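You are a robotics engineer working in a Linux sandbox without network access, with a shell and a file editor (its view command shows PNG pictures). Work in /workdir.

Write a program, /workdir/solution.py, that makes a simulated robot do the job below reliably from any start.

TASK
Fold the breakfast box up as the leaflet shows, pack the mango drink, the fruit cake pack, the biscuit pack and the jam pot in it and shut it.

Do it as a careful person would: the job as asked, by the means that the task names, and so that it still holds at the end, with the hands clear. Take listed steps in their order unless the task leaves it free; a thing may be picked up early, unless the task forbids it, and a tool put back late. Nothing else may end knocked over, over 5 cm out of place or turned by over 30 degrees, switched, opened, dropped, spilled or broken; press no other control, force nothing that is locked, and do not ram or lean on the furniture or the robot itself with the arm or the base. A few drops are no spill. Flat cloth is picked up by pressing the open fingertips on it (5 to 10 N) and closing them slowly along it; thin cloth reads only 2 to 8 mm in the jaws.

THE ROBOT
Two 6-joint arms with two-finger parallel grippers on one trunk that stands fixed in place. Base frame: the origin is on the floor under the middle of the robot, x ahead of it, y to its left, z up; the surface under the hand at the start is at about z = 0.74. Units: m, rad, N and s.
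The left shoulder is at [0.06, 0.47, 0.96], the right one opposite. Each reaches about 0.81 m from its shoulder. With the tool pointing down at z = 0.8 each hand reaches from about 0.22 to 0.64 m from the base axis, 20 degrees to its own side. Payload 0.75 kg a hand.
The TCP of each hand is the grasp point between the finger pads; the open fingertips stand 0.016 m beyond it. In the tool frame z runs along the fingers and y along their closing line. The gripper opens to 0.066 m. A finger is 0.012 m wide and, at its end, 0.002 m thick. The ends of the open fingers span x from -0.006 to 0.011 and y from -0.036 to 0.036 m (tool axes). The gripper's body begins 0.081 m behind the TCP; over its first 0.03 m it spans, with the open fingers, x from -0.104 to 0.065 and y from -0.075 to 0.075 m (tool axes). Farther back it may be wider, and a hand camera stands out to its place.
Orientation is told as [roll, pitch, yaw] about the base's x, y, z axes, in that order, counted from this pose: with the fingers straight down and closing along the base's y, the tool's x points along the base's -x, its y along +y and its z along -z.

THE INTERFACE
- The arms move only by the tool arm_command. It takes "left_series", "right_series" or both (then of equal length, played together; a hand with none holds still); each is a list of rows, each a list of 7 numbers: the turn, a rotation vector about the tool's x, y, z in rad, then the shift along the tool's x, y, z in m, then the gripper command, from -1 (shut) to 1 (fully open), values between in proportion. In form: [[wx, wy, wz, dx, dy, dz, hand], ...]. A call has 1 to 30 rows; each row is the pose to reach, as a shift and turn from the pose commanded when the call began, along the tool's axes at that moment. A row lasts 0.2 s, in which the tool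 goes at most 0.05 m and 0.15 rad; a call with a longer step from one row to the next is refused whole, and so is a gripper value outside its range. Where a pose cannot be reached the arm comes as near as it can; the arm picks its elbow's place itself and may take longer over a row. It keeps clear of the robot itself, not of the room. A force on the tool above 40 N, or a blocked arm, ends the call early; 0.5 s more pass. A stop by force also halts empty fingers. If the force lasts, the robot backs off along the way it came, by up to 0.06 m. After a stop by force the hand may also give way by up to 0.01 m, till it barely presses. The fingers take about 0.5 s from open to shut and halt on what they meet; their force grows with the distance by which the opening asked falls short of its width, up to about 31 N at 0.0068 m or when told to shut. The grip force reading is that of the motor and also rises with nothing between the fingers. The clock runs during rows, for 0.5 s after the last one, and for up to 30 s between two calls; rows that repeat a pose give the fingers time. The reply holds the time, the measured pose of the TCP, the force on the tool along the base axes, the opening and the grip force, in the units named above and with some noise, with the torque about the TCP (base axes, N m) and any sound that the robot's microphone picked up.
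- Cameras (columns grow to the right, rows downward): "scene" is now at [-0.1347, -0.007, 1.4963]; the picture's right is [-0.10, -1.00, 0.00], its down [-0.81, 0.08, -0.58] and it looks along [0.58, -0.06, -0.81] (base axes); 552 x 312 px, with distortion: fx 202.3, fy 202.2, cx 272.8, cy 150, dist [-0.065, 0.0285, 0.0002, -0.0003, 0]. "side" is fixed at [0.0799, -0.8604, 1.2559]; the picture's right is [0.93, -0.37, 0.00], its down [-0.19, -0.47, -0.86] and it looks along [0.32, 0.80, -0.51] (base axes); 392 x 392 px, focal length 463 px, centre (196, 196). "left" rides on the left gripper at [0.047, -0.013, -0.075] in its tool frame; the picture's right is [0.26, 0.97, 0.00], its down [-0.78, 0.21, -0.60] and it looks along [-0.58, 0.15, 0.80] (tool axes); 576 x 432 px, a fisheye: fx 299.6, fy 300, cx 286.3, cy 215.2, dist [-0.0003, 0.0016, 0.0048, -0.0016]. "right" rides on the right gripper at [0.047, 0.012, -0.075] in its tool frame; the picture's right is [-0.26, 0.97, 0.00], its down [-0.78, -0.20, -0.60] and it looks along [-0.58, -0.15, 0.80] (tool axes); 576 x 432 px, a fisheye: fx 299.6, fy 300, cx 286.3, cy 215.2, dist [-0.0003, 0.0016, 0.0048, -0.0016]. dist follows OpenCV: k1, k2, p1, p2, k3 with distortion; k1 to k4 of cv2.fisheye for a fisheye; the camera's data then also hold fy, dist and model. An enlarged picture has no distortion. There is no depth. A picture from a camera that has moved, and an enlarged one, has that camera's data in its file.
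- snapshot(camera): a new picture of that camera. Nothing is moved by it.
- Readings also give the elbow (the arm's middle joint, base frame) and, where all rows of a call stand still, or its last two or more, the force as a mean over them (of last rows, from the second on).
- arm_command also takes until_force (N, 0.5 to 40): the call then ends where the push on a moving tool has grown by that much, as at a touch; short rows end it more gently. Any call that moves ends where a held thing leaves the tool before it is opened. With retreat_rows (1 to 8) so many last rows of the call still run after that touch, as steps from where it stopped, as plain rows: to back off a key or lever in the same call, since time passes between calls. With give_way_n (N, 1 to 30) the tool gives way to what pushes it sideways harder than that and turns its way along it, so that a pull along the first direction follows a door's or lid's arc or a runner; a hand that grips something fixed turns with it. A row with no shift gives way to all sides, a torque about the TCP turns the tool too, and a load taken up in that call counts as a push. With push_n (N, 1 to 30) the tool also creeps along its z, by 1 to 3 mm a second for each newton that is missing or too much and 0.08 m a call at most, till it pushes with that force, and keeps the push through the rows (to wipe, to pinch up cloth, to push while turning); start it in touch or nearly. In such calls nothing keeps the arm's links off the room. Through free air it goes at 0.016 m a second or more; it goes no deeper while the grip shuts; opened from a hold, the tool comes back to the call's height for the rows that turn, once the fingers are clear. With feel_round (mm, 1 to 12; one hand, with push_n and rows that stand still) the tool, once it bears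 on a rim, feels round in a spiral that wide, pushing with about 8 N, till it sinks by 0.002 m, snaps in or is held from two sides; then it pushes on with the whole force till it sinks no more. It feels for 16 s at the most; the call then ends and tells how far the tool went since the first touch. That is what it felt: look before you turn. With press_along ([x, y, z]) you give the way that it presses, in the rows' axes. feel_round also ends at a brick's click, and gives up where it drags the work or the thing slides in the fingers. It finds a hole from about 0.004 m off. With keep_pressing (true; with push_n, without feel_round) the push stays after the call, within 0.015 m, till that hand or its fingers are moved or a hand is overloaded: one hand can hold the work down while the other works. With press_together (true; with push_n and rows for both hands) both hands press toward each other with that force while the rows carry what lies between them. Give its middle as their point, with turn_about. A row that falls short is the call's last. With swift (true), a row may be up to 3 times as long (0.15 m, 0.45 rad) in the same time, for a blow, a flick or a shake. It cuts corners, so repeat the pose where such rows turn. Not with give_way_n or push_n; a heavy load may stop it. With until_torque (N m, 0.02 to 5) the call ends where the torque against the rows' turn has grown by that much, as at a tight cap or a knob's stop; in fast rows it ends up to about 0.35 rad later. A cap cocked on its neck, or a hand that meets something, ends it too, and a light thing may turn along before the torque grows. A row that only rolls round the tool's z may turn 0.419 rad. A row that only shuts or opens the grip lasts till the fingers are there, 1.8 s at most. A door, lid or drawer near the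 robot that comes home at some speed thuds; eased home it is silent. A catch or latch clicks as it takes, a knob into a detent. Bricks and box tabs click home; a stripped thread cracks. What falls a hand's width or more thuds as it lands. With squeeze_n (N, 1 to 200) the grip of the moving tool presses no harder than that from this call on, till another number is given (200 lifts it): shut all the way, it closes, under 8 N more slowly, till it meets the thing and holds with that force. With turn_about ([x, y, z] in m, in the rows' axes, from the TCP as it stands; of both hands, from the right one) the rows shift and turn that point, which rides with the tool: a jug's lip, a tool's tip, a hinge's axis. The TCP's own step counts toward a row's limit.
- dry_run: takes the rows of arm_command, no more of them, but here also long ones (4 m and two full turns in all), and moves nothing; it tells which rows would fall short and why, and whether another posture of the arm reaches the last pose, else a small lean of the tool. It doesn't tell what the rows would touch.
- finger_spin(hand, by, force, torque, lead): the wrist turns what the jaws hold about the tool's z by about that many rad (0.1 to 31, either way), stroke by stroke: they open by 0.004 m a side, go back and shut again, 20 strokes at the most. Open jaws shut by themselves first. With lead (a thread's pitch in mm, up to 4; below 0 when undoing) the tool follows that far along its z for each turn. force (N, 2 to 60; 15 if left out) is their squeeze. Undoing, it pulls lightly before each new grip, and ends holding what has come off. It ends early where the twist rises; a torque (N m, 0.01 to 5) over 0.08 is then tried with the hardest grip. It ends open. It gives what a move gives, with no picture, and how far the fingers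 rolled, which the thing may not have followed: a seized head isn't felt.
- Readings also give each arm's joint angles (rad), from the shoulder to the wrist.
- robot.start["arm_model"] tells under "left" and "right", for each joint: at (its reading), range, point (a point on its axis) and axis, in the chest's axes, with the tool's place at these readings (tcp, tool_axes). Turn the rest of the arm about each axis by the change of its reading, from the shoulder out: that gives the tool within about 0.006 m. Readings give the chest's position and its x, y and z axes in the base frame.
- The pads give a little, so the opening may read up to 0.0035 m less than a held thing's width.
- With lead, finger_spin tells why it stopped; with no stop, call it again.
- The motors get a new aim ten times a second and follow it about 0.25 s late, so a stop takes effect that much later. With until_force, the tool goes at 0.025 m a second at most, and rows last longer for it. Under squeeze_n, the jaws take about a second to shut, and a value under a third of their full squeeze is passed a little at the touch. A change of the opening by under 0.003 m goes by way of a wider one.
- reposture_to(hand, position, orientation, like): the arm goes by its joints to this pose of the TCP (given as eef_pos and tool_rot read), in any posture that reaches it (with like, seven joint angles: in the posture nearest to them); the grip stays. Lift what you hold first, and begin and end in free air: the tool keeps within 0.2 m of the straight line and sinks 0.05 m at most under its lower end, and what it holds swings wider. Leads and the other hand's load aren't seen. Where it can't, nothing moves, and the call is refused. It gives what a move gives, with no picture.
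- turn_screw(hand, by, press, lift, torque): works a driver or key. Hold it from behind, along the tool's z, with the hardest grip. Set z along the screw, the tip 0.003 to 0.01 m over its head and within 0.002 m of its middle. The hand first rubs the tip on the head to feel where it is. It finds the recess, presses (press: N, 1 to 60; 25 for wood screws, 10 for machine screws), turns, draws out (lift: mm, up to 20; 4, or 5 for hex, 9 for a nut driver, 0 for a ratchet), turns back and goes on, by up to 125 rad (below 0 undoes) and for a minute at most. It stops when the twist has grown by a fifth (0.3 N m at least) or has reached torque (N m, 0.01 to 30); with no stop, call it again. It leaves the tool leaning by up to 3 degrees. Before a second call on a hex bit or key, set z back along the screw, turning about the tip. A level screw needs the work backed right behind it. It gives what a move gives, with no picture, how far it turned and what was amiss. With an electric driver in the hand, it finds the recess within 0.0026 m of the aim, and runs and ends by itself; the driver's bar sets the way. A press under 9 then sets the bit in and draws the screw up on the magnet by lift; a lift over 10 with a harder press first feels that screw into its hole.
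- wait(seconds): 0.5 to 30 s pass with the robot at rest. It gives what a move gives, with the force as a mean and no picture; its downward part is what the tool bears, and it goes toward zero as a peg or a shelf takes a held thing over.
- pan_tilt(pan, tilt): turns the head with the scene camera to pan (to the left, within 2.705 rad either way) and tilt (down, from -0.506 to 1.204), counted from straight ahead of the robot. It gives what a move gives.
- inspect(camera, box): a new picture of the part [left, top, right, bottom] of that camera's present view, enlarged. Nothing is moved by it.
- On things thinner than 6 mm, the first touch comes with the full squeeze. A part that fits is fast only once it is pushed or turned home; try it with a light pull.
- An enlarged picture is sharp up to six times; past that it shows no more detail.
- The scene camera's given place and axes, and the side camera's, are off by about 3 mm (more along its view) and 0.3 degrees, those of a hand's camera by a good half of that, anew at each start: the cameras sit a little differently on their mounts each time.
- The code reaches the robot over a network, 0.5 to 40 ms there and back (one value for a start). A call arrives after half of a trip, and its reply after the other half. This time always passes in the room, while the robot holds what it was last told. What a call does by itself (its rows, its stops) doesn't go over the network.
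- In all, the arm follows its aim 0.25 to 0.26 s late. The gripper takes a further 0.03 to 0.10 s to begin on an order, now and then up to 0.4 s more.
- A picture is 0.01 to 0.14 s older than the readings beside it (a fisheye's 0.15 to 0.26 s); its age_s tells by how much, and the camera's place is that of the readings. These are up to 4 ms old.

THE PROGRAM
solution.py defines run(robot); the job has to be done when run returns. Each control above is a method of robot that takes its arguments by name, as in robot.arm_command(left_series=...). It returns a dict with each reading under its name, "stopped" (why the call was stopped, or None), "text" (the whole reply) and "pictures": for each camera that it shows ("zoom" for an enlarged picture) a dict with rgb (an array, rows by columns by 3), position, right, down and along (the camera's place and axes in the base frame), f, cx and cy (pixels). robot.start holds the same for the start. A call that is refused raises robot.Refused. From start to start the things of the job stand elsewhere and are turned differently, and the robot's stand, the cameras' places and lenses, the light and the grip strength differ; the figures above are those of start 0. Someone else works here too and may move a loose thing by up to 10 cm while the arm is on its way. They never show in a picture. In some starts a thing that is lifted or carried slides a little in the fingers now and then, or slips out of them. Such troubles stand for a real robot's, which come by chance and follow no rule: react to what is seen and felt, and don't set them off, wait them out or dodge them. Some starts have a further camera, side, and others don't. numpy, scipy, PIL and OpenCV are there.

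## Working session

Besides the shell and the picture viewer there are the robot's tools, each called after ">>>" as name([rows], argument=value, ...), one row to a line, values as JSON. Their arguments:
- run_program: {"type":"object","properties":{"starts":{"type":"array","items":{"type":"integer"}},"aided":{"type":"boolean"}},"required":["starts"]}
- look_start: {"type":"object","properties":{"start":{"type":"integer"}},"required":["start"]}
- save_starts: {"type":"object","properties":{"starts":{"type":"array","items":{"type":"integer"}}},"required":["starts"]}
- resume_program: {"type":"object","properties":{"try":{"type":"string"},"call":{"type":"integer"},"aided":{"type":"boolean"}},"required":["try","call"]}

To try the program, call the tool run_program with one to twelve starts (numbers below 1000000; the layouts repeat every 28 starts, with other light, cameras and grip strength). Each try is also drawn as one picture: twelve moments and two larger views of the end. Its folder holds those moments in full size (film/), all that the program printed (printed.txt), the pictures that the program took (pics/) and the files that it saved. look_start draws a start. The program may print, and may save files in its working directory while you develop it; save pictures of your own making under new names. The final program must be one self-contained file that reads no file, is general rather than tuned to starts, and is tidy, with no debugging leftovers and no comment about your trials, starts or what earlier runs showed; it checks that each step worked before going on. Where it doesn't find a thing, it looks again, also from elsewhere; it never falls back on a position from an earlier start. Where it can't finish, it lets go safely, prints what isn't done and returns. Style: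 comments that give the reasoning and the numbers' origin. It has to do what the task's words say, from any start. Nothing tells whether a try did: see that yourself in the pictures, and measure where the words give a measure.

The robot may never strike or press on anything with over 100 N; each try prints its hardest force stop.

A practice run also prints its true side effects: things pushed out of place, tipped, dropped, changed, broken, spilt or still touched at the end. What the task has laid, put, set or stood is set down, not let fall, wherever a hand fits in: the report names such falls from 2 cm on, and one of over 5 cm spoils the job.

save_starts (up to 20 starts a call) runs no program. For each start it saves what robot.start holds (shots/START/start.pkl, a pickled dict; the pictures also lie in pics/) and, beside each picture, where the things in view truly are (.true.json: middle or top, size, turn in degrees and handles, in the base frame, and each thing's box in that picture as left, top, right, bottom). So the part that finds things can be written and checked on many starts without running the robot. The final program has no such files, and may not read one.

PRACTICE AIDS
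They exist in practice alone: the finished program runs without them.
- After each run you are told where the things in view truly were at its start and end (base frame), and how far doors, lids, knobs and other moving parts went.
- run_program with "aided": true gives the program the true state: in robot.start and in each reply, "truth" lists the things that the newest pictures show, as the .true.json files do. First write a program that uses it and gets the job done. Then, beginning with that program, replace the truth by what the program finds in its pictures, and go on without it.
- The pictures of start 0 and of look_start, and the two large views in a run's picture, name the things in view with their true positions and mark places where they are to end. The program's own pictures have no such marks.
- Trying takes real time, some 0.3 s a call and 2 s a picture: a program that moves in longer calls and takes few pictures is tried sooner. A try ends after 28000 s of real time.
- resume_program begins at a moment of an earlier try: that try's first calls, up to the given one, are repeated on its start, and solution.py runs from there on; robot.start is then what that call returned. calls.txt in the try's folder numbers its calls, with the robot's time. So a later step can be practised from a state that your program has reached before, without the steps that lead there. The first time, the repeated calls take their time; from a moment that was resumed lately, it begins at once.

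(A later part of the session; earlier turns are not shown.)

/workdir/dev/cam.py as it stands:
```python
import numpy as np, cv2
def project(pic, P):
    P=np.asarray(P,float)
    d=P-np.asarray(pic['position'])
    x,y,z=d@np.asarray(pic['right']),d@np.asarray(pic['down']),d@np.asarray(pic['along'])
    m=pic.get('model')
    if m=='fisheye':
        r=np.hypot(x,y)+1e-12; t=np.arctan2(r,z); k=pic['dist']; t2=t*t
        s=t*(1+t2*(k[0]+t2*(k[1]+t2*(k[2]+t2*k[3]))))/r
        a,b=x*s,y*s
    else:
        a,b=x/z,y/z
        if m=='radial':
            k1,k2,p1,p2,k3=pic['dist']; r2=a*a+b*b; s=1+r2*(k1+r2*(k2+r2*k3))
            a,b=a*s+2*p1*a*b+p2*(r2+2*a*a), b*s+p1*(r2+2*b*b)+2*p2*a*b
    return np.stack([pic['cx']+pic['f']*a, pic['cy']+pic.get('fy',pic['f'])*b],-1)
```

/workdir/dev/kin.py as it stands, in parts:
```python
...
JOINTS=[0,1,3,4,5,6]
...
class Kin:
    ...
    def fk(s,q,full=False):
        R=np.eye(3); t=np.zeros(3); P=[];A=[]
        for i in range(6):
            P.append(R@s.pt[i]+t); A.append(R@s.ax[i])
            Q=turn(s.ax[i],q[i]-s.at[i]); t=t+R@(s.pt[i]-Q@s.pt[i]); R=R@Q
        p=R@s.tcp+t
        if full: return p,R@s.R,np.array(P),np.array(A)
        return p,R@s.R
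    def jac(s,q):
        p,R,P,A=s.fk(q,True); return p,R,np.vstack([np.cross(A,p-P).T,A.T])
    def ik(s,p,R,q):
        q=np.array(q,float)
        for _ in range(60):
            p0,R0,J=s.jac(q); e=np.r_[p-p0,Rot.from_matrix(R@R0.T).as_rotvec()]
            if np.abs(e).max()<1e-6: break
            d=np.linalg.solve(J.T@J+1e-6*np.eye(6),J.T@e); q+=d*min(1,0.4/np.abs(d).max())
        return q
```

```bash
cd /workdir; cat > dev/a2.py <<'E'
import sys; sys.path.insert(0,'dev')
from kin import *; import pickle
np.set_printoptions(precision=1,suppress=True,linewidth=200)
log,pics,st=pickle.load(open('runs/005_start4/d.pkl','rb'))
DOWN=np.diag([-1.,1,-1])
K={h:Kin(st['arm_model'][h],np.array(st['chest position'])) for h in('left','right')}
last=None
for i,(tag,cmd,r) in enumerate(log):
    c=[t['centre'] for t in r['truth'] if t['name']=='breakfast box']
    if c!=last: print(i,r['time_s'],c,len(r['truth']))
    last=c
for h,rg in (('left',range(0,86)),('right',range(86,172))):
  qp=None
  for i in rg:
    if i>=len(log): break
    tag,cmd,r=log[i]; q=np.array(r[h+'_joint angles'])[JOINTS]
    p=np.array(r[h+'_eef_pos']); R=Rot.from_euler('xyz',r[h+'_tool_rot']).as_matrix()@DOWN
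    qm=K[h].ik(p,R,q); qc=K[h].ik(*cmd[h],q)
    if qp is not None and (tag=='big' or i<22): print(i,tag[0],'fk',(K[h].fk(q)[0]-p)*1000,'e',(p-cmd[h][0])*1000,'dq',np.round((qm-qp)*1000).astype(int),'lag',(qm-qc)*1000)
    qp=qm
E
python3 dev/a2.py
```

```text
0 2.1 [[0.383, 0.002, 0.741]] 16
48 67.8 [[0.38, 0.004, 0.741]] 16
50 71.8 [[0.324, -0.003, 0.741]] 16
51 73.3 [[0.323, -0.003, 0.741]] 16
52 74.3 [[0.32, -0.004, 0.741]] 16
53 75.3 [[0.319, -0.004, 0.741]] 16
54 76.2 [[0.318, -0.001, 0.741]] 16
55 77.5 [[0.321, -0.005, 0.741]] 16
57 81.5 [[0.3, -0.02, 0.741]] 16
58 83.0 [[0.299, -0.021, 0.741]] 16
59 84.9 [[0.299, -0.021, 0.742]] 16
64 94.3 [[0.306, -0.005, 0.741]] 16
135 193.3 [[0.282, -0.004, 0.741]] 16
136 194.8 [[0.28, -0.004, 0.741]] 16
137 196.6 [[0.277, -0.002, 0.741]] 16
142 203.7 [[0.252, -0.012, 0.741]] 16
143 205.2 [[0.251, -0.012, 0.741]] 16
144 206.4 [[0.245, -0.012, 0.741]] 16
149 215.7 [[0.328, -0.143, 0.741]] 16
150 217.2 [[0.329, -0.145, 0.742]] 16
151 218.8 [[0.328, -0.144, 0.741]] 16
152 220.3 [[0.309, -0.148, 0.741]] 16
153 221.5 [[0.304, -0.151, 0.742]] 16
1 b fk [-0.2  0.7 -0.8] e [0.5 4.4 3.2] dq [ 741  641 -575  -13  -88 -111] lag [ -5.  -20.3  22.7  -4.2 -12.2   7.7]
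2 w fk [-0.  -0.2  0.3] e [0.8 3.1 2.6] dq [ 1  5 -5  0  1 -4] lag [ -3.8 -15.7  17.2  -4.2 -11.3   3.8]
3 s fk [0.2 0.4 0.2] e [-0.  -0.4 -5.2] dq [-39   1  20  63 -17 -59] lag [  4.5  15.5  -7.1 -10.4   2.7   7. ]
4 s fk [ 0.2 -0.7  0.2] e [  1.1   0.7 -10.9] dq [ -1 -14  34  -2  -4  21] lag [-1.  28.8 -7.4 -4.8 -2.4 -2.2]
5 s fk [-0.6 -0.5  0.1] e [ 1.6  0.  -7.9] dq [ 23  -2   6 -13   4  23] lag [-2.1 20.7 -4.8 -2.  -7.  -0.3]
6 s fk [-0.4  0.2 -0.3] e [ 0.9  1.5 -7.5] dq [ 1  0  0 47 25 18] lag [ 0.2 17.5 -1.4 -9.6 -3.7  3.3]
7 w fk [-0.3 -0.1  0.3] e [ 0.7  1.4 -7.2] dq [ 0 -1  0  2  0 -1] lag [-0.2 16.8 -1.2 -7.4 -3.3  1.9]
8 b fk [ 0.2 -0.3  0.4] e [0.5 1.6 4.5] dq [ 212  240 -394 -100  104 1061] lag [  0.6 -14.5  10.8  -7.8  -1.9   1.5]
9 w fk [-0.3 -0.5  0.3] e [1.  0.7 4.3] dq [ 0  4 -6  0  3  0] lag [  0.5 -10.6   4.3  -7.8   0.7   1.3]
10 s fk [-0.5 -0.1 -0.4] e [2.7 3.1 2. ] dq [ 67  24 -32   7   2  74] lag [ -1.2  -8.4   8.4 -16.3   1.5   2.9]
11 s fk [-0.4 -0.2  0.5] e [-0.9  0.6  1.9] dq [ -26  159 -290   -1  206    1] lag [  4.4 -14.7  21.3  -9.2 -14.9   4.7]
12 s fk [ 0.1  0.5 -0.5] e [2.8 0.8 3. ] dq [  32   80 -163  -42   74   14] lag [-3.3 -4.2 -1.8 -5.1  3.4 -2.3]
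13 s fk [-0.3 -0.  -0.1] e [3.2 1.1 2.6] dq [   8   80 -152   -2   79   -7] lag [-3.7 -0.3 -7.8 -6.1  8.6  5.2]
14 w fk [-0.3 -0.2  0.1] e [2.9 0.5 2.7] dq [ 2  2 -5 -2  2  0] lag [ -2.2   2.1 -12.8  -8.   10.5   4.8]
15 b fk [-0.4 -0.3  0. ] e [  1.3   2.9 -14.4] dq [  71 -367  816 -454 -543  334] lag [ -2.9  37.2 -16.8   1.5  15.1  -1.6]
16 w fk [-0.  -0.2  0.1] e [  1.2   3.9 -14. ] dq [ 1 -4  9 -7 -4  4] lag [-1.6 32.8 -8.3 -5.7 10.7  2.5]
17 s fk [-0.4 -0.1 -0.1] e [ -0.7   2.4 -13.2] dq [-29 -52  77  20 -77 -37] lag [  5.3  30.3  -4.  -17.1   5.9  12.3]
18 s fk [-0.3  0.1 -0.5] e [ 0.2  2.4 -2.3] dq [ -3  -1 -53 -33  16   0] lag [-1.6 -0.1  8.4 -2.  -3.   6.5]
19 s fk [-0.4 -0.2 -0.1] e [ 0.8  0.1 -6.5] dq [-10   0  46  -9 -79   5] lag [  1.6  20.9 -13.9  -6.2  12.3  -2. ]
20 s fk [-0.1 -0.1  0.5] e [ 0.7 -0.1 -4.6] dq [-27   0  31  46 -36 -47] lag [  4.2  15.8  -9.1 -17.7   8.4  15.5]
21 w fk [-0.6  0.3 -0. ] e [ 0.7  0.2 -4.8] dq [-1  0  1  1 -1 -1] lag [  3.7  15.4  -7.9 -16.7   7.6  14.6]
22 b fk [-0.2 -0.  -0.3] e [-2.5  0.2  4.3] dq [ -578  -116   140   987   -76 -2736] lag [  5.4 -17.5  14.   -7.   -7.3   8.2]
29 b fk [-0.6 -0.4  0.2] e [-14.5  28.8   0.8] dq [   47   623 -1205  -116   918   161] lag [ -34.4  -24.7   -9.4   65.7 -177.4  103.5]
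36 b fk [0.  0.1 0.5] e [-16.1  80.4  17.7] dq [   0   50 -166   40   73   74] lag [ -14.1  -77.1  -13.9 -183.7 -115.7 -219.4]
43 b fk [ 0.  -0.1  0.5] e [-31.1 120.3 -36.3] dq [  277  -517  1280   908 -1450  -826] lag [  -15.8  -323.1   857.6   784.2  -694.4 -1220.3]
50 b fk [0.  0.1 0.2] e [-19.2 129.1 -56.7] dq [  244   -47   114 -1963   -16  3122] lag [   43.2  -305.8   931.2 -1184.8  -764.8   844.4]
57 b fk [-0.2 -0.2  0.1] e [-10.4 120.4 -45.1] dq [ -43  -26  -11  146  -44 1138] lag [  46.4 -305.8  856.9 -928.3 -670.9  545.4]
64 b fk [0.1 0.3 0.1] e [25.3 96.1 -5.9] dq [ -676  -454   673   -42  -162 -2905] lag [-128.8 -193.8  454.  -666.7 -569.   292.2]
71 b fk [-0.3  0.3  0. ] e [ 12.7 114.2 -41.9] dq [ 255 -194   90  567  421  239] lag [ -37.2 -218.4  620.4 -711.3 -538.   460.1]
78 b fk [-0.4  0.3 -0.4] e [ -1.9 114.8 -25.5] dq [   8  145 -257  265 -112  -39] lag [   5.6 -291.   679.6 -739.2 -561.   438.3]
93 b fk [-0.   0.2  0.2] e [ 1.7 -2.5  1.7] dq [ 252  180 -293 -127  109 1257] lag [ -1.9 -12.6  16.4 -10.  -12.8  -0.3]
100 b fk [-0.2  0.2  0. ] e [  0.9  -3.8 -12.4] dq [  86  -29  148 -394 -196  369] lag [-1.4 31.1 -7.4 -4.7 11.2  3. ]
107 b fk [-0.5  0.2 -0.1] e [-0.7  0.9  2.6] dq [ -732  -180   284  1062  -290 -2939] lag [ 3.  -8.7  5.9  1.5 -6.2 -2.1]
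114 b fk [-0.3 -0.1 -0.3] e [-11.3 -12.6  -3.5] dq [   49   612 -1255  -237   979   130] lag [ -27.6  -10.1   -1.1   82.5 -130.   106.5]
121 b fk [-0.1 -0.2  0.2] e [-32.1 -25.7   8. ] dq [  -1   57 -110   17   52   55] lag [  13.4  -34.4  -18.3   -9.4 -140.8 -189. ]
128 b fk [-0.5 -0.3 -0.2] e [-51.6 -41.  -39.4] dq [  351  -598  1385   765 -1441  -809] lag [   58.4  -140.5   524.8   787.3  -485.7 -1064.6]
135 b fk [-0.7  0.1 -0.2] e [-41.9 -49.  -50.4] dq [ 290  -47  205 -834 -305 2166] lag [  96.6 -138.   561.7 -344.8 -666.9  129.3]
142 b fk [-0.7 -0.  -0.2] e [-40.7 -46.9 -44.9] dq [  11  -59  181 -329 -128 1598] lag [  94.7 -147.1  559.1 -322.3 -666.    98.9]
149 b fk [-0.8  0.1 -0.3] e [  0.6 -19.3 -50. ] dq [ -584  -271   524  -165    16 -2914] lag [ -32.8   -8.2  341.4 -100.5 -681.1  -72.8]
156 b fk [-0.1  0.6 -0. ] e [-13.7 -50.7 -85.8] dq [ 123 -109  135 -252  157  957] lag [  20.6  -31.4  496.7 -521.2 -686.1  437.7]
163 b fk [-0.2  0.1 -0.1] e [-26.8 -49.3 -57.4] dq [ 227  101 -377  879  140 -424] lag [  45.4 -130.2  532.9 -413.5 -681.8  254.5]
```

```bash
cd /workdir && cat > dev/box.py <<'E'
import numpy as np
def both(half): return half+[(-x,y) for x,y in half[::-1]]
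def flip(poly,sx,sy=1):
    p=[(sx*x,sy*y) for x,y in poly]
    return p if sx*sy>0 else p[::-1]
EAR=[(98.5,88),(145,88),(145,127),(134,146),(98.5,146)]
WING=[(92,148),(99,150),(108,155.5),(117,165),(134,194),(134,290),(92,306)]
# name: parent, pivot, axis, outline (counter-clockwise)
PANELS={'base':(None,(0,0),(1,0),both([(96.5,-91.5),(96.5,91.5)])),
 'front':('base',(0,-91.5),(-1,0),both([(96.5,-142.5),(96.5,-91.5)])),
 'top':('front',(0,-142.5),(-1,0),both([(92.5,-149.5),(92.5,-142.5)])),
 'inner':('top',(0,-149.5),(-1,0),both([(35,-197),(37,-199.7),(69,-199.7),(71,-197),(90,-197),(92.5,-149.5)])),
 'back':('base',(0,91.5),(1,0),both([(96.5,91.5),(96.5,142.7)])),
 'lid':('back',(0,142.7),(1,0),both([(92,142.7),(92,315.5)])),
 'flap':('lid',(0,315.5),(1,0),both([(86,315.5),(75,356)]))}
for s,n in ((1,'R'),(-1,'L')):
    PANELS['side'+n]=('base',(s*96.5,0),(0,-s),flip([(96.5,-88),(146.5,-88),(146.5,88),(96.5,88)],s))
    PANELS['earB'+n]=('side'+n,(0,88),(1,0),flip(EAR,s))
    PANELS['earF'+n]=('side'+n,(0,-88),(-1,0),flip(EAR,s,-1))
    PANELS['wing'+n]=('lid',(s*92,0),(0,-s),flip(WING,s))
TRUE={'front':'front wall','top':'wall top','inner':'inner wall','back':'back wall','lid':'lid','flap':'lid flap','sideR':'right side','sideL':'left side','earBR':'right back ear','earBL':'left back ear','earFR':'right front ear','earFL':'left front ear','wingR':'right lid wing','wingL':'left lid wing'}
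E
cat > dev/a3.py <<'E'
import sys; sys.path.insert(0,'dev')
from kin import *; from cam import *; from box import *; import pickle
log,pics,st=pickle.load(open('runs/005_start4/d.pkl','rb'))
for i in (29,36,114,121): print(log[i][2]['left_joint angles' if i<86 else 'right_joint angles'],log[i][2]['stopped'],[k for k in log[i][2] if k not in log[0][2]])
a=np.radians(-178.0); ex=np.array([np.cos(a),np.sin(a),0]); ey=np.array([-np.sin(a),np.cos(a),0])
ims=[]
for i in (1,2,3,4,7,8,25,26,29):
    h,pic,l=pics[i]; im=pic['rgb'].copy()
    for n,(par,pv,ax,poly) in PANELS.items():
        poly=np.array(poly)/1000; pts=np.concatenate([np.linspace(a,b,10) for a,b in zip(poly,np.roll(poly,-1,0))])
        uv=project(pic,np.array([.383,.002,.743])+pts[:,:1]*ex+pts[:,1:]*ey)
        cv2.polylines(im,[(uv*16).astype(np.int32)],True,(255,0,0),1,cv2.LINE_AA,4)
    ims.append(cv2.resize(im,(576,432)))
cv2.imwrite('pics/g.png',np.vstack([np.hstack(ims[k:k+3]) for k in (0,3,6)])[...,::-1])
E
python3 dev/a3.py
```

```text
[0.646, 1.145, 0.0, 0.41, 0.36, 1.78, -1.285] None ['left hand out of reach, approached as far as the arm can']
[0.642, 1.204, 0.0, 0.316, 0.3, 1.761, -1.189] None ['left hand out of reach, approached as far as the arm can']
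[0.604, 1.18, 0.0, 0.372, 0.377, 1.868, -1.309] None ['right hand out of reach, approached as far as the arm can']
[0.623, 1.229, 0.0, 0.347, 0.476, 1.745, -1.201] None ['right hand out of reach, approached as far as the arm can']
```

View /workdir/pics/g.png

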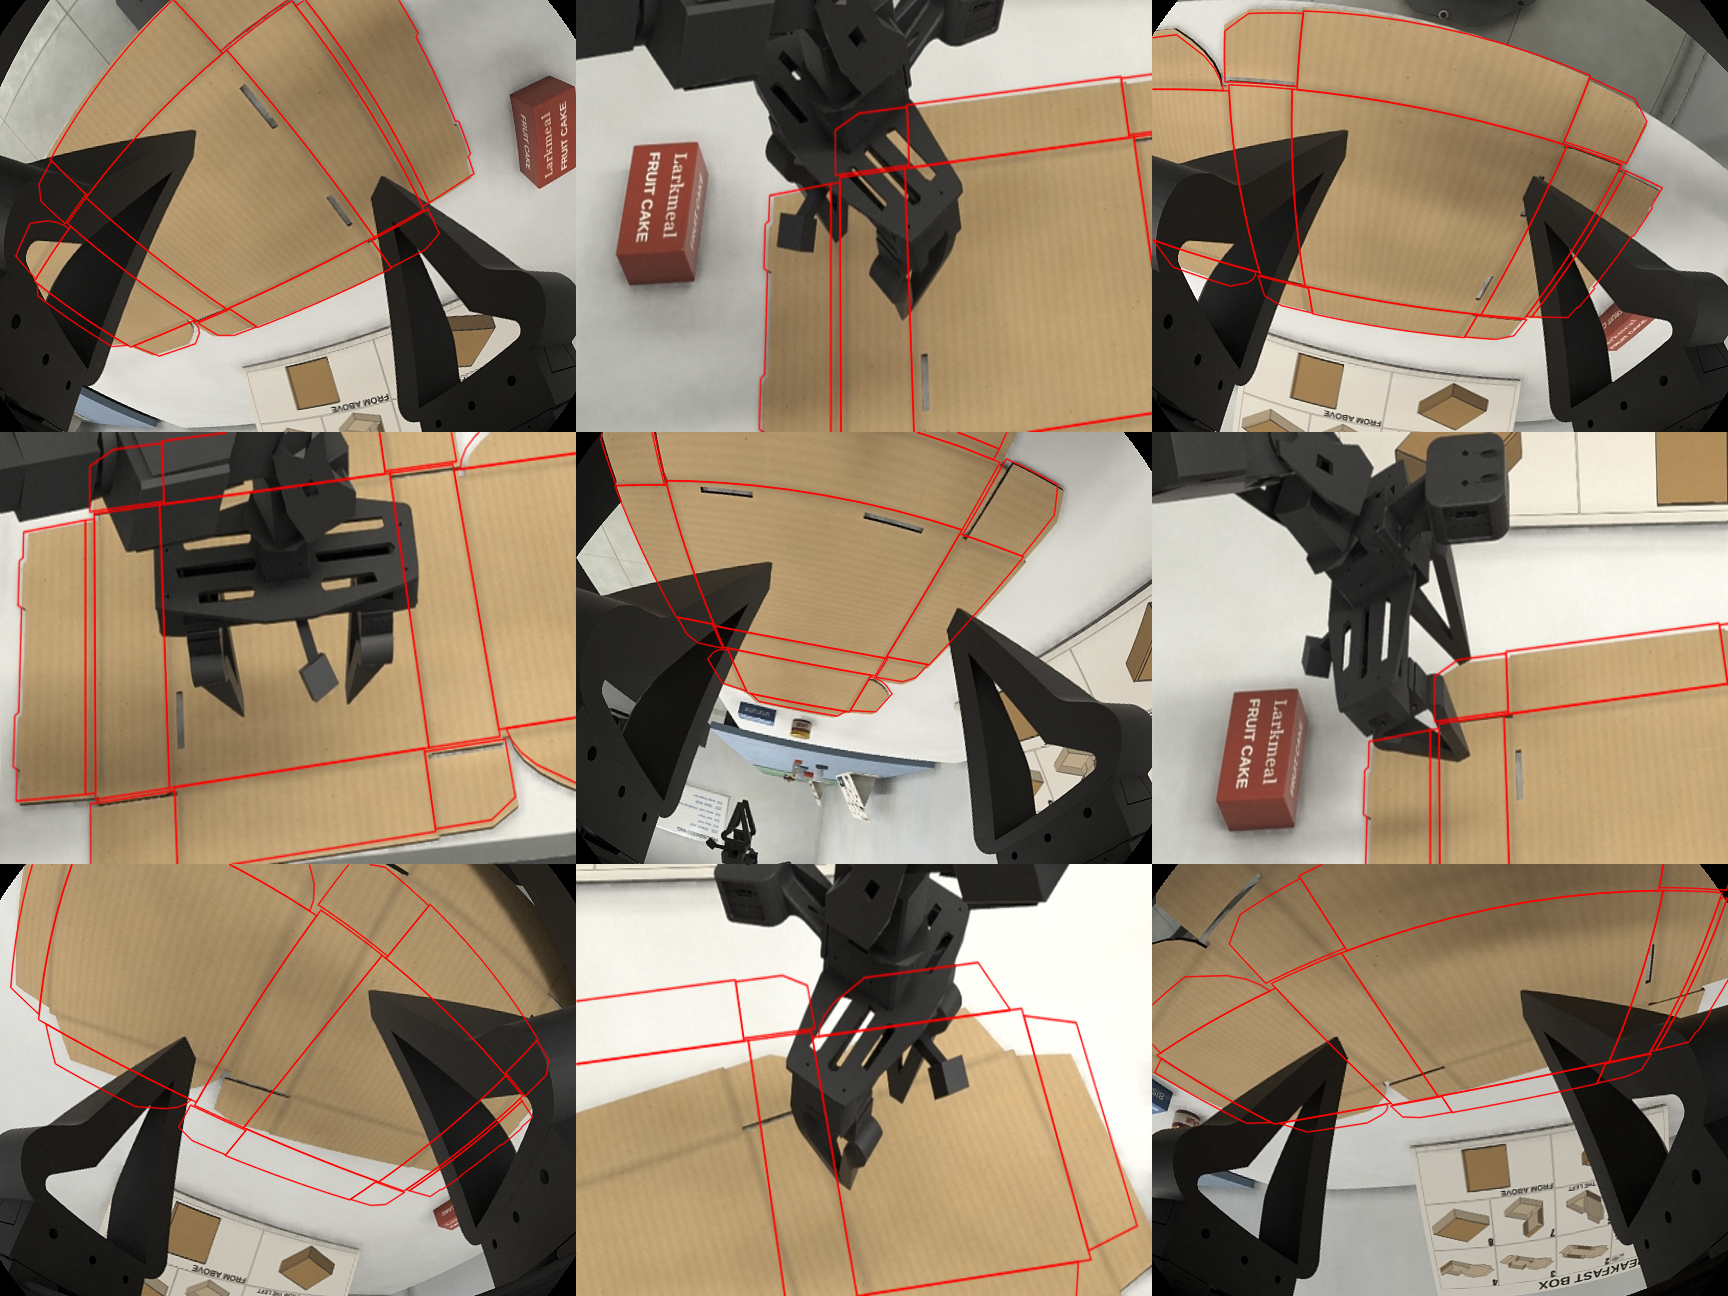

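```bash
cd /workdir && cat > dev/a4.py <<'E'
import sys; sys.path.insert(0,'dev')
from kin import *; import pickle
np.set_printoptions(precision=3,suppress=True,linewidth=200)
log,pics,st=pickle.load(open('runs/005_start4/d.pkl','rb'))
print({k:v for k,v in log[29][2].items() if 'reach' in k})
DOWN=np.diag([-1.,1,-1])
K={h:Kin(st['arm_model'][h],np.array(st['chest position'])) for h in('left','right')}
for h,rg in (('left',range(0,29)),('right',range(86,114))):
  L=[];T=[]
  for i in rg:
    tag,cmd,r=log[i]; q=np.array(r[h+'_joint angles'])[JOINTS]
    p=np.array(r[h+'_eef_pos']); R=Rot.from_euler('xyz',r[h+'_tool_rot']).as_matrix()@DOWN
    qm=K[h].ik(p,R,q); qc=K[h].ik(*cmd[h],q); J=K[h].jac(qm)[2]
    if tag!='big': L.append(qm-qc); T.append(J.T@np.r_[r[h+'_contact_force'],r[h+'_torque']])
  L=np.array(L);T=np.array(T)
  for j in range(6): print(h,j,np.polyfit(L[:,j],T[:,j],1),np.corrcoef(L[:,j],T[:,j])[0,1].round(2),np.percentile(T[:,j],[5,95]))
p,R,P,A=K['left'].fk(np.zeros(6),True); print(p,R,P,A,sep='\n')
E
python3 dev/a4.py; cat > dev/top.py <<'E'
import sys; sys.path.insert(0,'dev')
from cam import *; import pickle
ims=[]
Y,X=np.meshgrid(np.arange(.66,-.66,-.003),np.arange(.80,.10,-.003))
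for s in range(28):
    p=pickle.load(open(f'shots/{s}/start.pkl','rb'))['pictures']['scene']
    uv=project(p,np.stack([X,Y,X*0+.74],-1)).astype(np.float32)
    im=cv2.remap(p['rgb'],uv[...,0],uv[...,1],cv2.INTER_CUBIC)
    for x in (.2,.3,.4,.5,.6,.7): cv2.line(im,(215,int((.8-x)/.003)),(225,int((.8-x)/.003)),(255,0,0),1)
    cv2.putText(im,str(s),(5,20),0,.6,(255,0,0),2); ims.append(im)
    print(s,p['position'],p['f'],p['rgb'].shape,end='; ')
cv2.imwrite('pics/g.png',np.vstack([np.hstack(ims[k:k+4]) for k in range(0,28,4)])[...,::-1])
E
python3 dev/top.py
```

```text
{'left hand out of reach, approached as far as the arm can': 'row 4 (row 4: the arm is stretched; short by 0.015 m and 0.105 rad)'}
left 0 [89.448 -0.095] 0.54 [-0.738  0.934]
left 1 [-16.362   0.617] -0.39 [-0.293  1.836]
left 2 [143.959   0.315] 0.61 [-2.455  3.477]
left 3 [11.255  0.007] 0.41 [-0.305  0.146]
left 4 [-27.108   0.203] -0.12 [-1.711  2.838]
left 5 [-0.907 -0.002] -0.13 [-0.057  0.039]
right 0 [21.139  0.028] 0.17 [-0.579  0.623]
right 1 [-1.244  0.045] -0.04 [-0.624  0.609]
right 2 [208.906   0.138] 0.89 [-2.085  2.162]
right 3 [-13.313  -0.104] -0.63 [-0.292  0.252]
right 4 [-94.157   0.38 ] -0.55 [-1.25   1.283]
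right 5 [-1.243  0.003] -0.34 [-0.023  0.032]
[0.119 0.47  1.76 ]
[[ 1.     0.001 -0.001]
 [-0.001  1.     0.   ]
 [ 0.001 -0.     1.   ]]
[[0.06  0.47  0.912]
 [0.06  0.47  0.96 ]
 [0.119 0.47  1.26 ]
 [0.119 0.47  1.46 ]
 [0.119 0.47  1.56 ]
 [0.119 0.47  1.665]]
[[ 0.  0. -1.]
 [ 0.  1.  0.]
 [ 0.  1.  0.]
 [-0. -0. -1.]
 [ 0.  1. -0.]
 [-0. -0. -1.]]
0 [-0.1347 -0.007   1.4963] 202.3 (312, 552, 3); 1 [-0.1448 -0.0107  1.4862] 250.5 (312, 552, 3); 2 [-0.126  -0.0049  1.5086] 251.0 (312, 552, 3); 3 [-0.149  -0.0198  1.4845] 227.8 (312, 552, 3); 4 [-0.1386 -0.0052  1.4916] 211.2 (312, 552, 3); 5 [-0.1267  0.0255  1.5147] 218.1 (312, 552, 3); 6 [-0.1292  0.0064  1.5036] 212.8 (312, 552, 3); 7 [-0.1432  0.0039  1.4869] 222.4 (312, 552, 3); 8 [-0.1443  0.0224  1.4895] 236.7 (312, 552, 3); 9 [-0.1309 -0.0064  1.5012] 217.7 (312, 552, 3); 10 [-0.1352  0.0028  1.4953] 262.4 (312, 552, 3); 11 [-0.1299 -0.0087  1.5029] 224.5 (312, 552, 3); 12 [-0.1347  0.014   1.4976] 280.3 (312, 552, 3); 13 [-0.1415  0.0159  1.4904] 242.3 (312, 552, 3); 14 [-0.1249 -0.0064  1.5109] 266.1 (312, 552, 3); 15 [-0.131  -0.0153  1.5028] 230.0 (312, 552, 3); 16 [-0.1395 -0.0209  1.4939] 237.3 (312, 552, 3); 17 [-0.1459  0.0031  1.4845] 221.2 (312, 552, 3); 18 [-0.128   0.0087  1.5059] 228.4 (312, 552, 3); 19 [-1.241e-01  2.000e-04  1.512e+00] 267.6 (312, 552, 3); 20 [-0.1324 -0.0075  1.4993] 212.4 (312, 552, 3); 21 [-0.1272 -0.0036  1.5066] 250.2 (312, 552, 3); 22 [-0.1229 -0.0039  1.5145] 225.7 (312, 552, 3); 23 [-0.1453  0.0068  1.4853] 244.8 (312, 552, 3); 24 [-0.1319 -0.0125  1.501 ] 237.4 (312, 552, 3); 25 [-0.1461 -0.0081  1.4846] 268.1 (312, 552, 3); 26 [-0.1484  0.0148  1.4838] 215.1 (312, 552, 3); 27 [-0.1481  0.0114  1.4834] 202.2 (312, 552, 3); 
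```

View /workdir/pics/g.png

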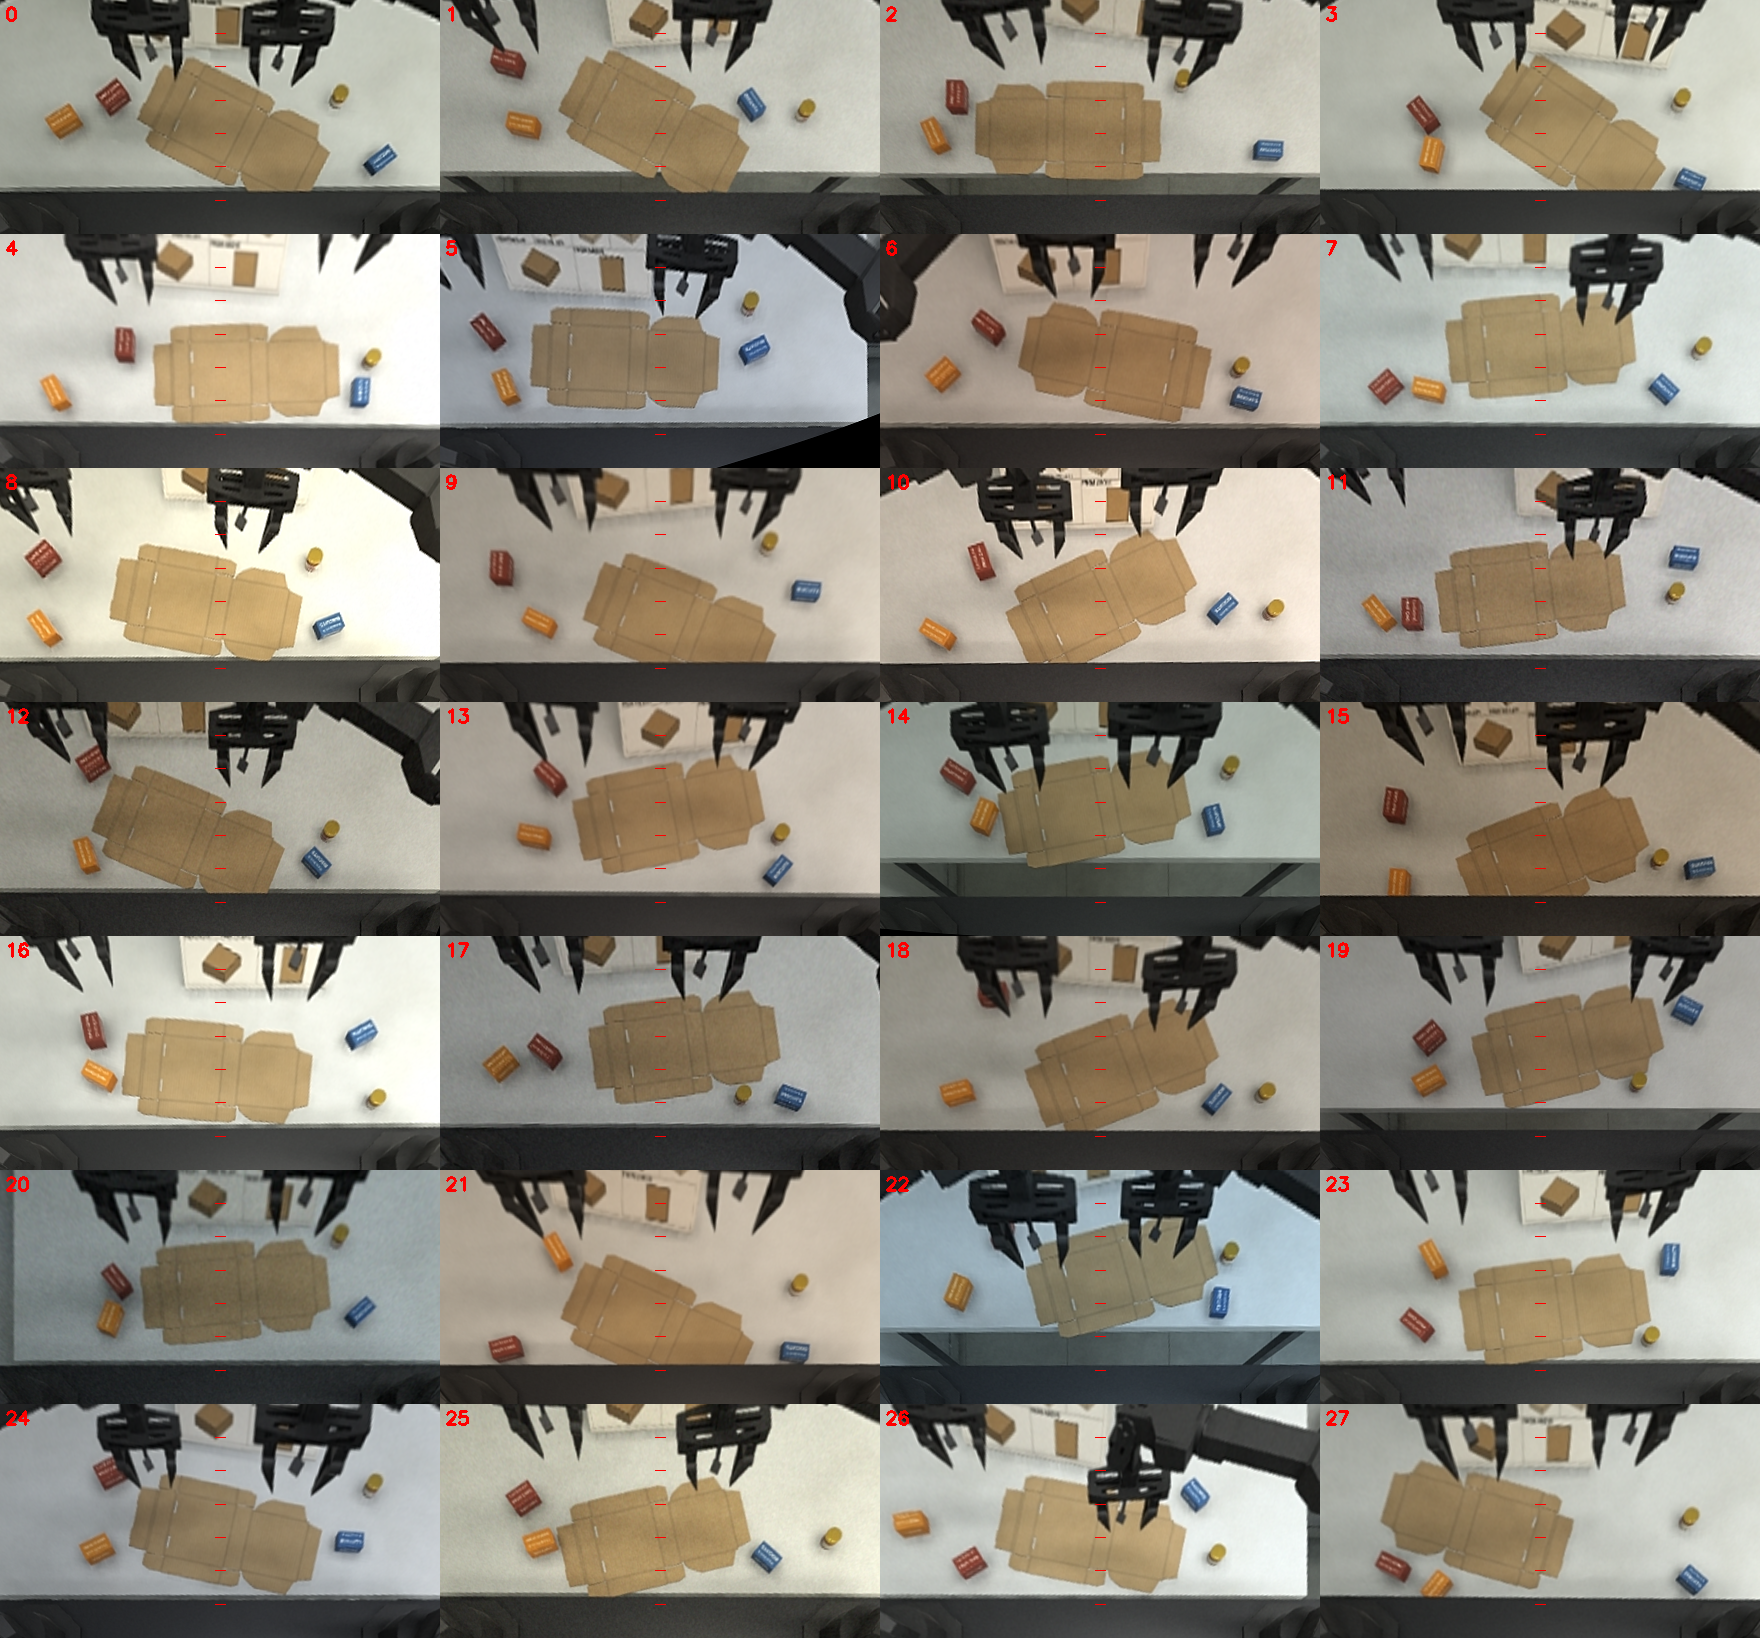

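```bash
cd /workdir && mkdir -p src && cat > src/a_motion.py <<'E'
import numpy as np
import cv2
from scipy.spatial.transform import Rotation as Rot

DOWN = np.diag([-1.0, 1.0, -1.0])
UP = np.array([0.0, 0.0, 1.0])
JOINTS = [0, 1, 3, 4, 5, 6]
TIP = np.array([0.002, 0.0, 0.016])
UPPER, BEND, FORE, HAND = np.hypot(0.3, 0.05955), np.arctan2(0.05955, 0.3), 0.3, 0.2
Q_LOW = np.array([-2.9, -1.7, 0.5, -2.9, 0.25, -2.9])
Q_HIGH = np.array([2.9, 1.12, 2.95, 2.9, 2.08, 2.9])
BAND = np.array([0.003, 0.020, 0.008, 0.003, 0.008, 0.003])
SAG = np.array([0.0, 0.008, 0.0, 0.0, 0.0, 0.0])


def unit(v):
    v = np.asarray(v, float)
    return v / np.linalg.norm(v)


def turn(axis, angle):
    x, y, z = axis
    k = np.array([[0, -z, y], [z, 0, -x], [-y, x, 0]], float)
    return np.eye(3) + np.sin(angle) * k + (1 - np.cos(angle)) * k @ k


def rotvec(R):
    return Rot.from_matrix(R).as_rotvec()


def rotmat(w):
    return Rot.from_rotvec(w).as_matrix()


def tool_axes(along, closing):
    z = unit(along)
    y = unit(closing - z * np.dot(closing, z))
    return np.column_stack([np.cross(y, z), y, z])


class Failed(Exception):
    pass


class Arm:
    def __init__(self, name, reply):
        self.name = name
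        self.side = 1 if name == 'left' else -1
        self.shoulder = np.array([0.06, 0.47 * self.side, 0.96])
        self.read(reply)
        self.cmd = (self.p, self.R)
        self.aim_q = self.q.copy()
        self.slack = np.zeros(6)
        self.trim = np.zeros(6)
        self.gap = 0.066
        self.aim = (self.p + self.R @ TIP, self.R)

    def read(self, reply):
        n = self.name
        self.p = np.array(reply[n + '_eef_pos'])
        self.R = Rot.from_euler('xyz', reply[n + '_tool_rot']).as_matrix() @ DOWN
        self.q = self.ik(self.p, self.R)
        self.force = np.array(reply[n + '_contact_force'])
        self.opening = reply[n + '_finger_gap']
        self.tip = self.p + self.R @ TIP

    def fk(self, q):
        s = -self.side
        A = turn(UP, s * q[0])
        reach = UPPER * np.sin(q[1] + BEND) + FORE * np.sin(q[1] + q[2])
        rise = UPPER * np.cos(q[1] + BEND) + FORE * np.cos(q[1] + q[2])
        R = A @ turn((0, 1, 0), q[1] + q[2]) @ turn(UP, s * q[3]) @ turn((0, 1, 0), q[4]) @ turn(UP, s * q[5])
        return self.shoulder + A @ [reach, 0, rise] + HAND * R[:, 2], R

    def ik(self, p, R):
        s = -self.side
        w = p - HAND * R[:, 2] - self.shoulder
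        heading, d = np.arctan2(w[1], w[0]), np.linalg.norm(w)
        elbow = np.arccos(np.clip((d * d - UPPER ** 2 - FORE ** 2) / (2 * UPPER * FORE), -1, 1))
        lean = np.arccos(w[2] / d) - np.arctan2(FORE * np.sin(elbow), UPPER + FORE * np.cos(elbow))
        W = (turn(UP, heading) @ turn((0, 1, 0), lean + elbow)).T @ R
        return np.array([s * heading, lean - BEND, elbow + BEND, s * np.arctan2(W[1, 2], W[0, 2]),
                         np.arccos(np.clip(W[2, 2], -1, 1)), s * np.arctan2(W[2, 1], -W[2, 0])])

    def joints_for(self, tip, R):
        return self.ik(tip - R @ TIP, R)

    def margin(self, tip, R):
        q = self.joints_for(tip, R)
        return min((q - Q_LOW).min(), (Q_HIGH - q).min())


class Body:
    def __init__(self, robot):
        self.robot = robot
        self.reply = robot.start
        self.arms = [Arm(n, robot.start) for n in ('left', 'right')]
        self.left, self.right = self.arms

    def call(self, name, **args):
        self.reply = getattr(self.robot, name)(**args)
        for arm in self.arms:
            arm.read(self.reply)
        return self.reply

    def reset(self, arm, tip, R):
        p = tip - R @ TIP
        q = arm.ik(p, R)
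        self.call('reposture_to', hand=arm.name, position=p.tolist(),
                  orientation=Rot.from_matrix(R @ DOWN).as_euler('xyz').tolist(), like=np.insert(q, 2, 0).tolist())
        arm.cmd, arm.aim, arm.aim_q = (p, R), (tip, R), q

    def move(self, paths, step=0.035, hold=0, **options):
        """paths: {arm: [(tip, R, gap), ...]}"""
        rows = {arm: [] for arm in paths}
        last = {arm: (*arm.aim, arm.gap) for arm in paths}
        for k in range(max(map(len, paths.values()))):
            goal = {arm: path[min(k, len(path) - 1)] for arm, path in paths.items()}
            n = 1
            for arm, (p, R, _) in goal.items():
                n = max(n, np.linalg.norm(p - last[arm][0]) / step, np.linalg.norm(rotvec(last[arm][1].T @ R)) / 0.11)
            n = int(np.ceil(n - 1e-6))
            for arm, (p, R, gap) in goal.items():
                p0, R0, _ = last[arm]
                w = rotvec(R0.T @ R)
                rows[arm] += [(p0 + (p - p0) * i / n, R0 @ rotmat(w * i / n), gap) for i in range(1, n + 1)]
            last = goal
        for arm in rows:
            rows[arm] += rows[arm][-1:] * hold
            for p, R, _ in rows[arm]:
                if arm.margin(p, R) < 0:
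                    raise Failed(f'the {arm.name} hand cannot reach {p} {arm.joints_for(p, R)}')
        for k in range(0, len(rows[arm]), 30):
            series = {}
            for arm in rows:
                p0, R0 = arm.cmd
                out = series[arm.name + '_series'] = []
                for tip, R, gap in rows[arm][k:k + 30]:
                    q = arm.joints_for(tip, R)
                    arm.slack = np.clip(arm.slack + (q - arm.aim_q) / 0.001, -1, 1)
                    arm.aim, arm.aim_q, arm.gap = (tip, R), q, gap
                    arm.cmd = pc, Rc = arm.fk(q + BAND * arm.slack - SAG + arm.trim)
                    out.append([*rotvec(R0.T @ Rc).tolist(), *(R0.T @ (pc - p0)).tolist(), float(np.clip(gap / 0.033 - 1, -1, 1))])
            self.call('arm_command', **series, **options)
        return self.reply
E
cat > dev/harness.py <<'E'

# ---- development harness ----
import pickle, traceback, os
np.set_printoptions(precision=4, suppress=True, linewidth=220)
TRUE={'front':'front wall','top':'wall top','inner':'inner wall','back':'back wall','lid':'lid','flap':'lid flap','sideR':'right side','sideL':'left side','earBR':'right back ear','earBL':'left back ear','earFR':'right front ear','earFL':'left front ear','wingR':'right lid wing','wingL':'left lid wing'}
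class Logged:
    def __init__(s,robot):
        s._r=robot; s.start=robot.start; s.Refused=robot.Refused; s.log=[]; s.T={}; s.seen=set(); s.note(robot.start); s.keys=None; s.extra=None
    def note(s,r):
        if r.get('truth'):
            s.seen={t['name'] for t in r['truth']}
            for t in r['truth']: s.T[t['name']]=t
    def ang(s,*names): return ' '.join(f"{n}={s.T['breakfast box '+TRUE[n]]['now']}"+('' if 'breakfast box '+TRUE[n] in s.seen else '?') for n in (names or TRUE) if 'breakfast box '+TRUE[n] in s.T and (names or abs(s.T['breakfast box '+TRUE[n]]['now'])>0.9))
    def box(s): t=s.T['breakfast box']; return t['centre'],t['yaw'],t['tilt']
    def __getattr__(s,n):
        f=getattr(s._r,n)
        def g(**a):
            r=f(**a); s.note(r); s.log.append((n,a,r,s.extra() if s.extra else None))
            odd={k:v for k,v in r.items() if k not in s.start and 'joints allow' not in k and k!='truth'}
            if (odd or r.get('stopped')) and n not in('inspect','snapshot','dry_run'): print('   !!',len(s.log),n,r.get('stopped'),odd)
            return r
        return g
def run(robot):
    global LG
    LG=Logged(robot)
    try: experiment(LG)
    except Exception: print(traceback.format_exc())
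    finally:
        pickle.dump((robot.start,LG.log),open('log.pkl','wb'))
E
cat > dev/e3.py <<'E'
def experiment(robot):
    print(os.getcwd(), os.path.exists('/workdir/dev'))
    b=Body(robot); L,Rr=b.arms
    robot.extra=lambda:[(a.cmd,a.aim,a.aim_q.copy()) for a in b.arms]
    def show(a,tag=''): print(tag,a.name[0],b.reply['time_s'],a.tip,'e',np.round((a.tip-a.aim[0])*1000,1),'F',a.force,robot.ang(),robot.box())
    def zoom(cam,P,half):
        pic=cams[cam]; uv=project(pic,P); H,W=pic['rgb'].shape[:2]
        robot.inspect(camera=cam,box=[float(uv[0]-half*W/H),float(uv[1]-half),float(uv[0]+half*W/H),float(uv[1]+half)])
    b.reset(L,np.array([.3,.25,.9]),turn(UP,-1.2)@DOWN); show(L)
    b.reset(Rr,np.array([.33,-.2,.9]),turn(UP,1.2)@DOWN); show(Rr)
    robot.pan_tilt(pan=0,tilt=0.95)
    cams=dict(robot.start['pictures']); cams['scene']=robot.snapshot(camera='scene')['pictures']['scene']
    B=turn(UP,np.radians(-178.05)); c=np.array([.383,.002,.74])
    W=lambda x,y,z: c+B@np.array([x,y,z])/1000
    Rh=tool_axes([0.35,0.5,-1],np.array([-1,0.3,0]))
    b.move({Rr:[(W(-15,60,30),Rh,0)]}); show(Rr)
    for z in (15,5,-5,-15,-25):
        b.move({Rr:[(W(-15,60,z),Rh,0)]},step=.005); show(Rr)
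    Rl=tool_axes([0.3,-0.3,-1],np.array([1,0,0])); Rl=turn(UP,np.radians(2))@Rl
    off=Rl@np.array([0,0.033,0])
    def F(r,a,dz=0): return (W(96.5+r*np.cos(np.radians(a)),-55,1.5+dz+r*np.sin(np.radians(a)))+off,Rl,.066)
    b.move({L:[F(62,0,40)]}); show(L)
    for dz in (10,2,-3,-6): b.move({L:[F(62,0,dz)]},step=.005); show(L)
    for r in (56,52,48,44): b.move({L:[F(r,0,-3)]},step=.003); show(L,r)
    zoom('side',W(130,-55,20),40); robot.snapshot(camera='left'); robot.snapshot(camera='scene')
    for a in (5,10,15,20,30,40): b.move({L:[F(44,a)]},step=.003); show(L,a)
    zoom('side',W(130,-55,20),40); robot.snapshot(camera='left'); robot.snapshot(camera='scene')
    for r,a in ((38,50),(35,60),(35,75),(35,85)): b.move({L:[F(r,a)]},step=.003); show(L,a)
    zoom('side',W(130,-55,20),40); robot.snapshot(camera='left'); robot.snapshot(camera='scene')
    b.move({L:[F(70,30)]},step=.01); show(L,a)
    for t in (1,2,4,8): b.call('wait',seconds=t); show(L)
E
cat > mk.sh <<'E'
#!/bin/bash
cd /workdir; cat src/*.py dev/harness.py "$@" > solution.py
E
chmod +x mk.sh; ./mk.sh dev/cam.py dev/e3.py
```

```text
(no output)
```

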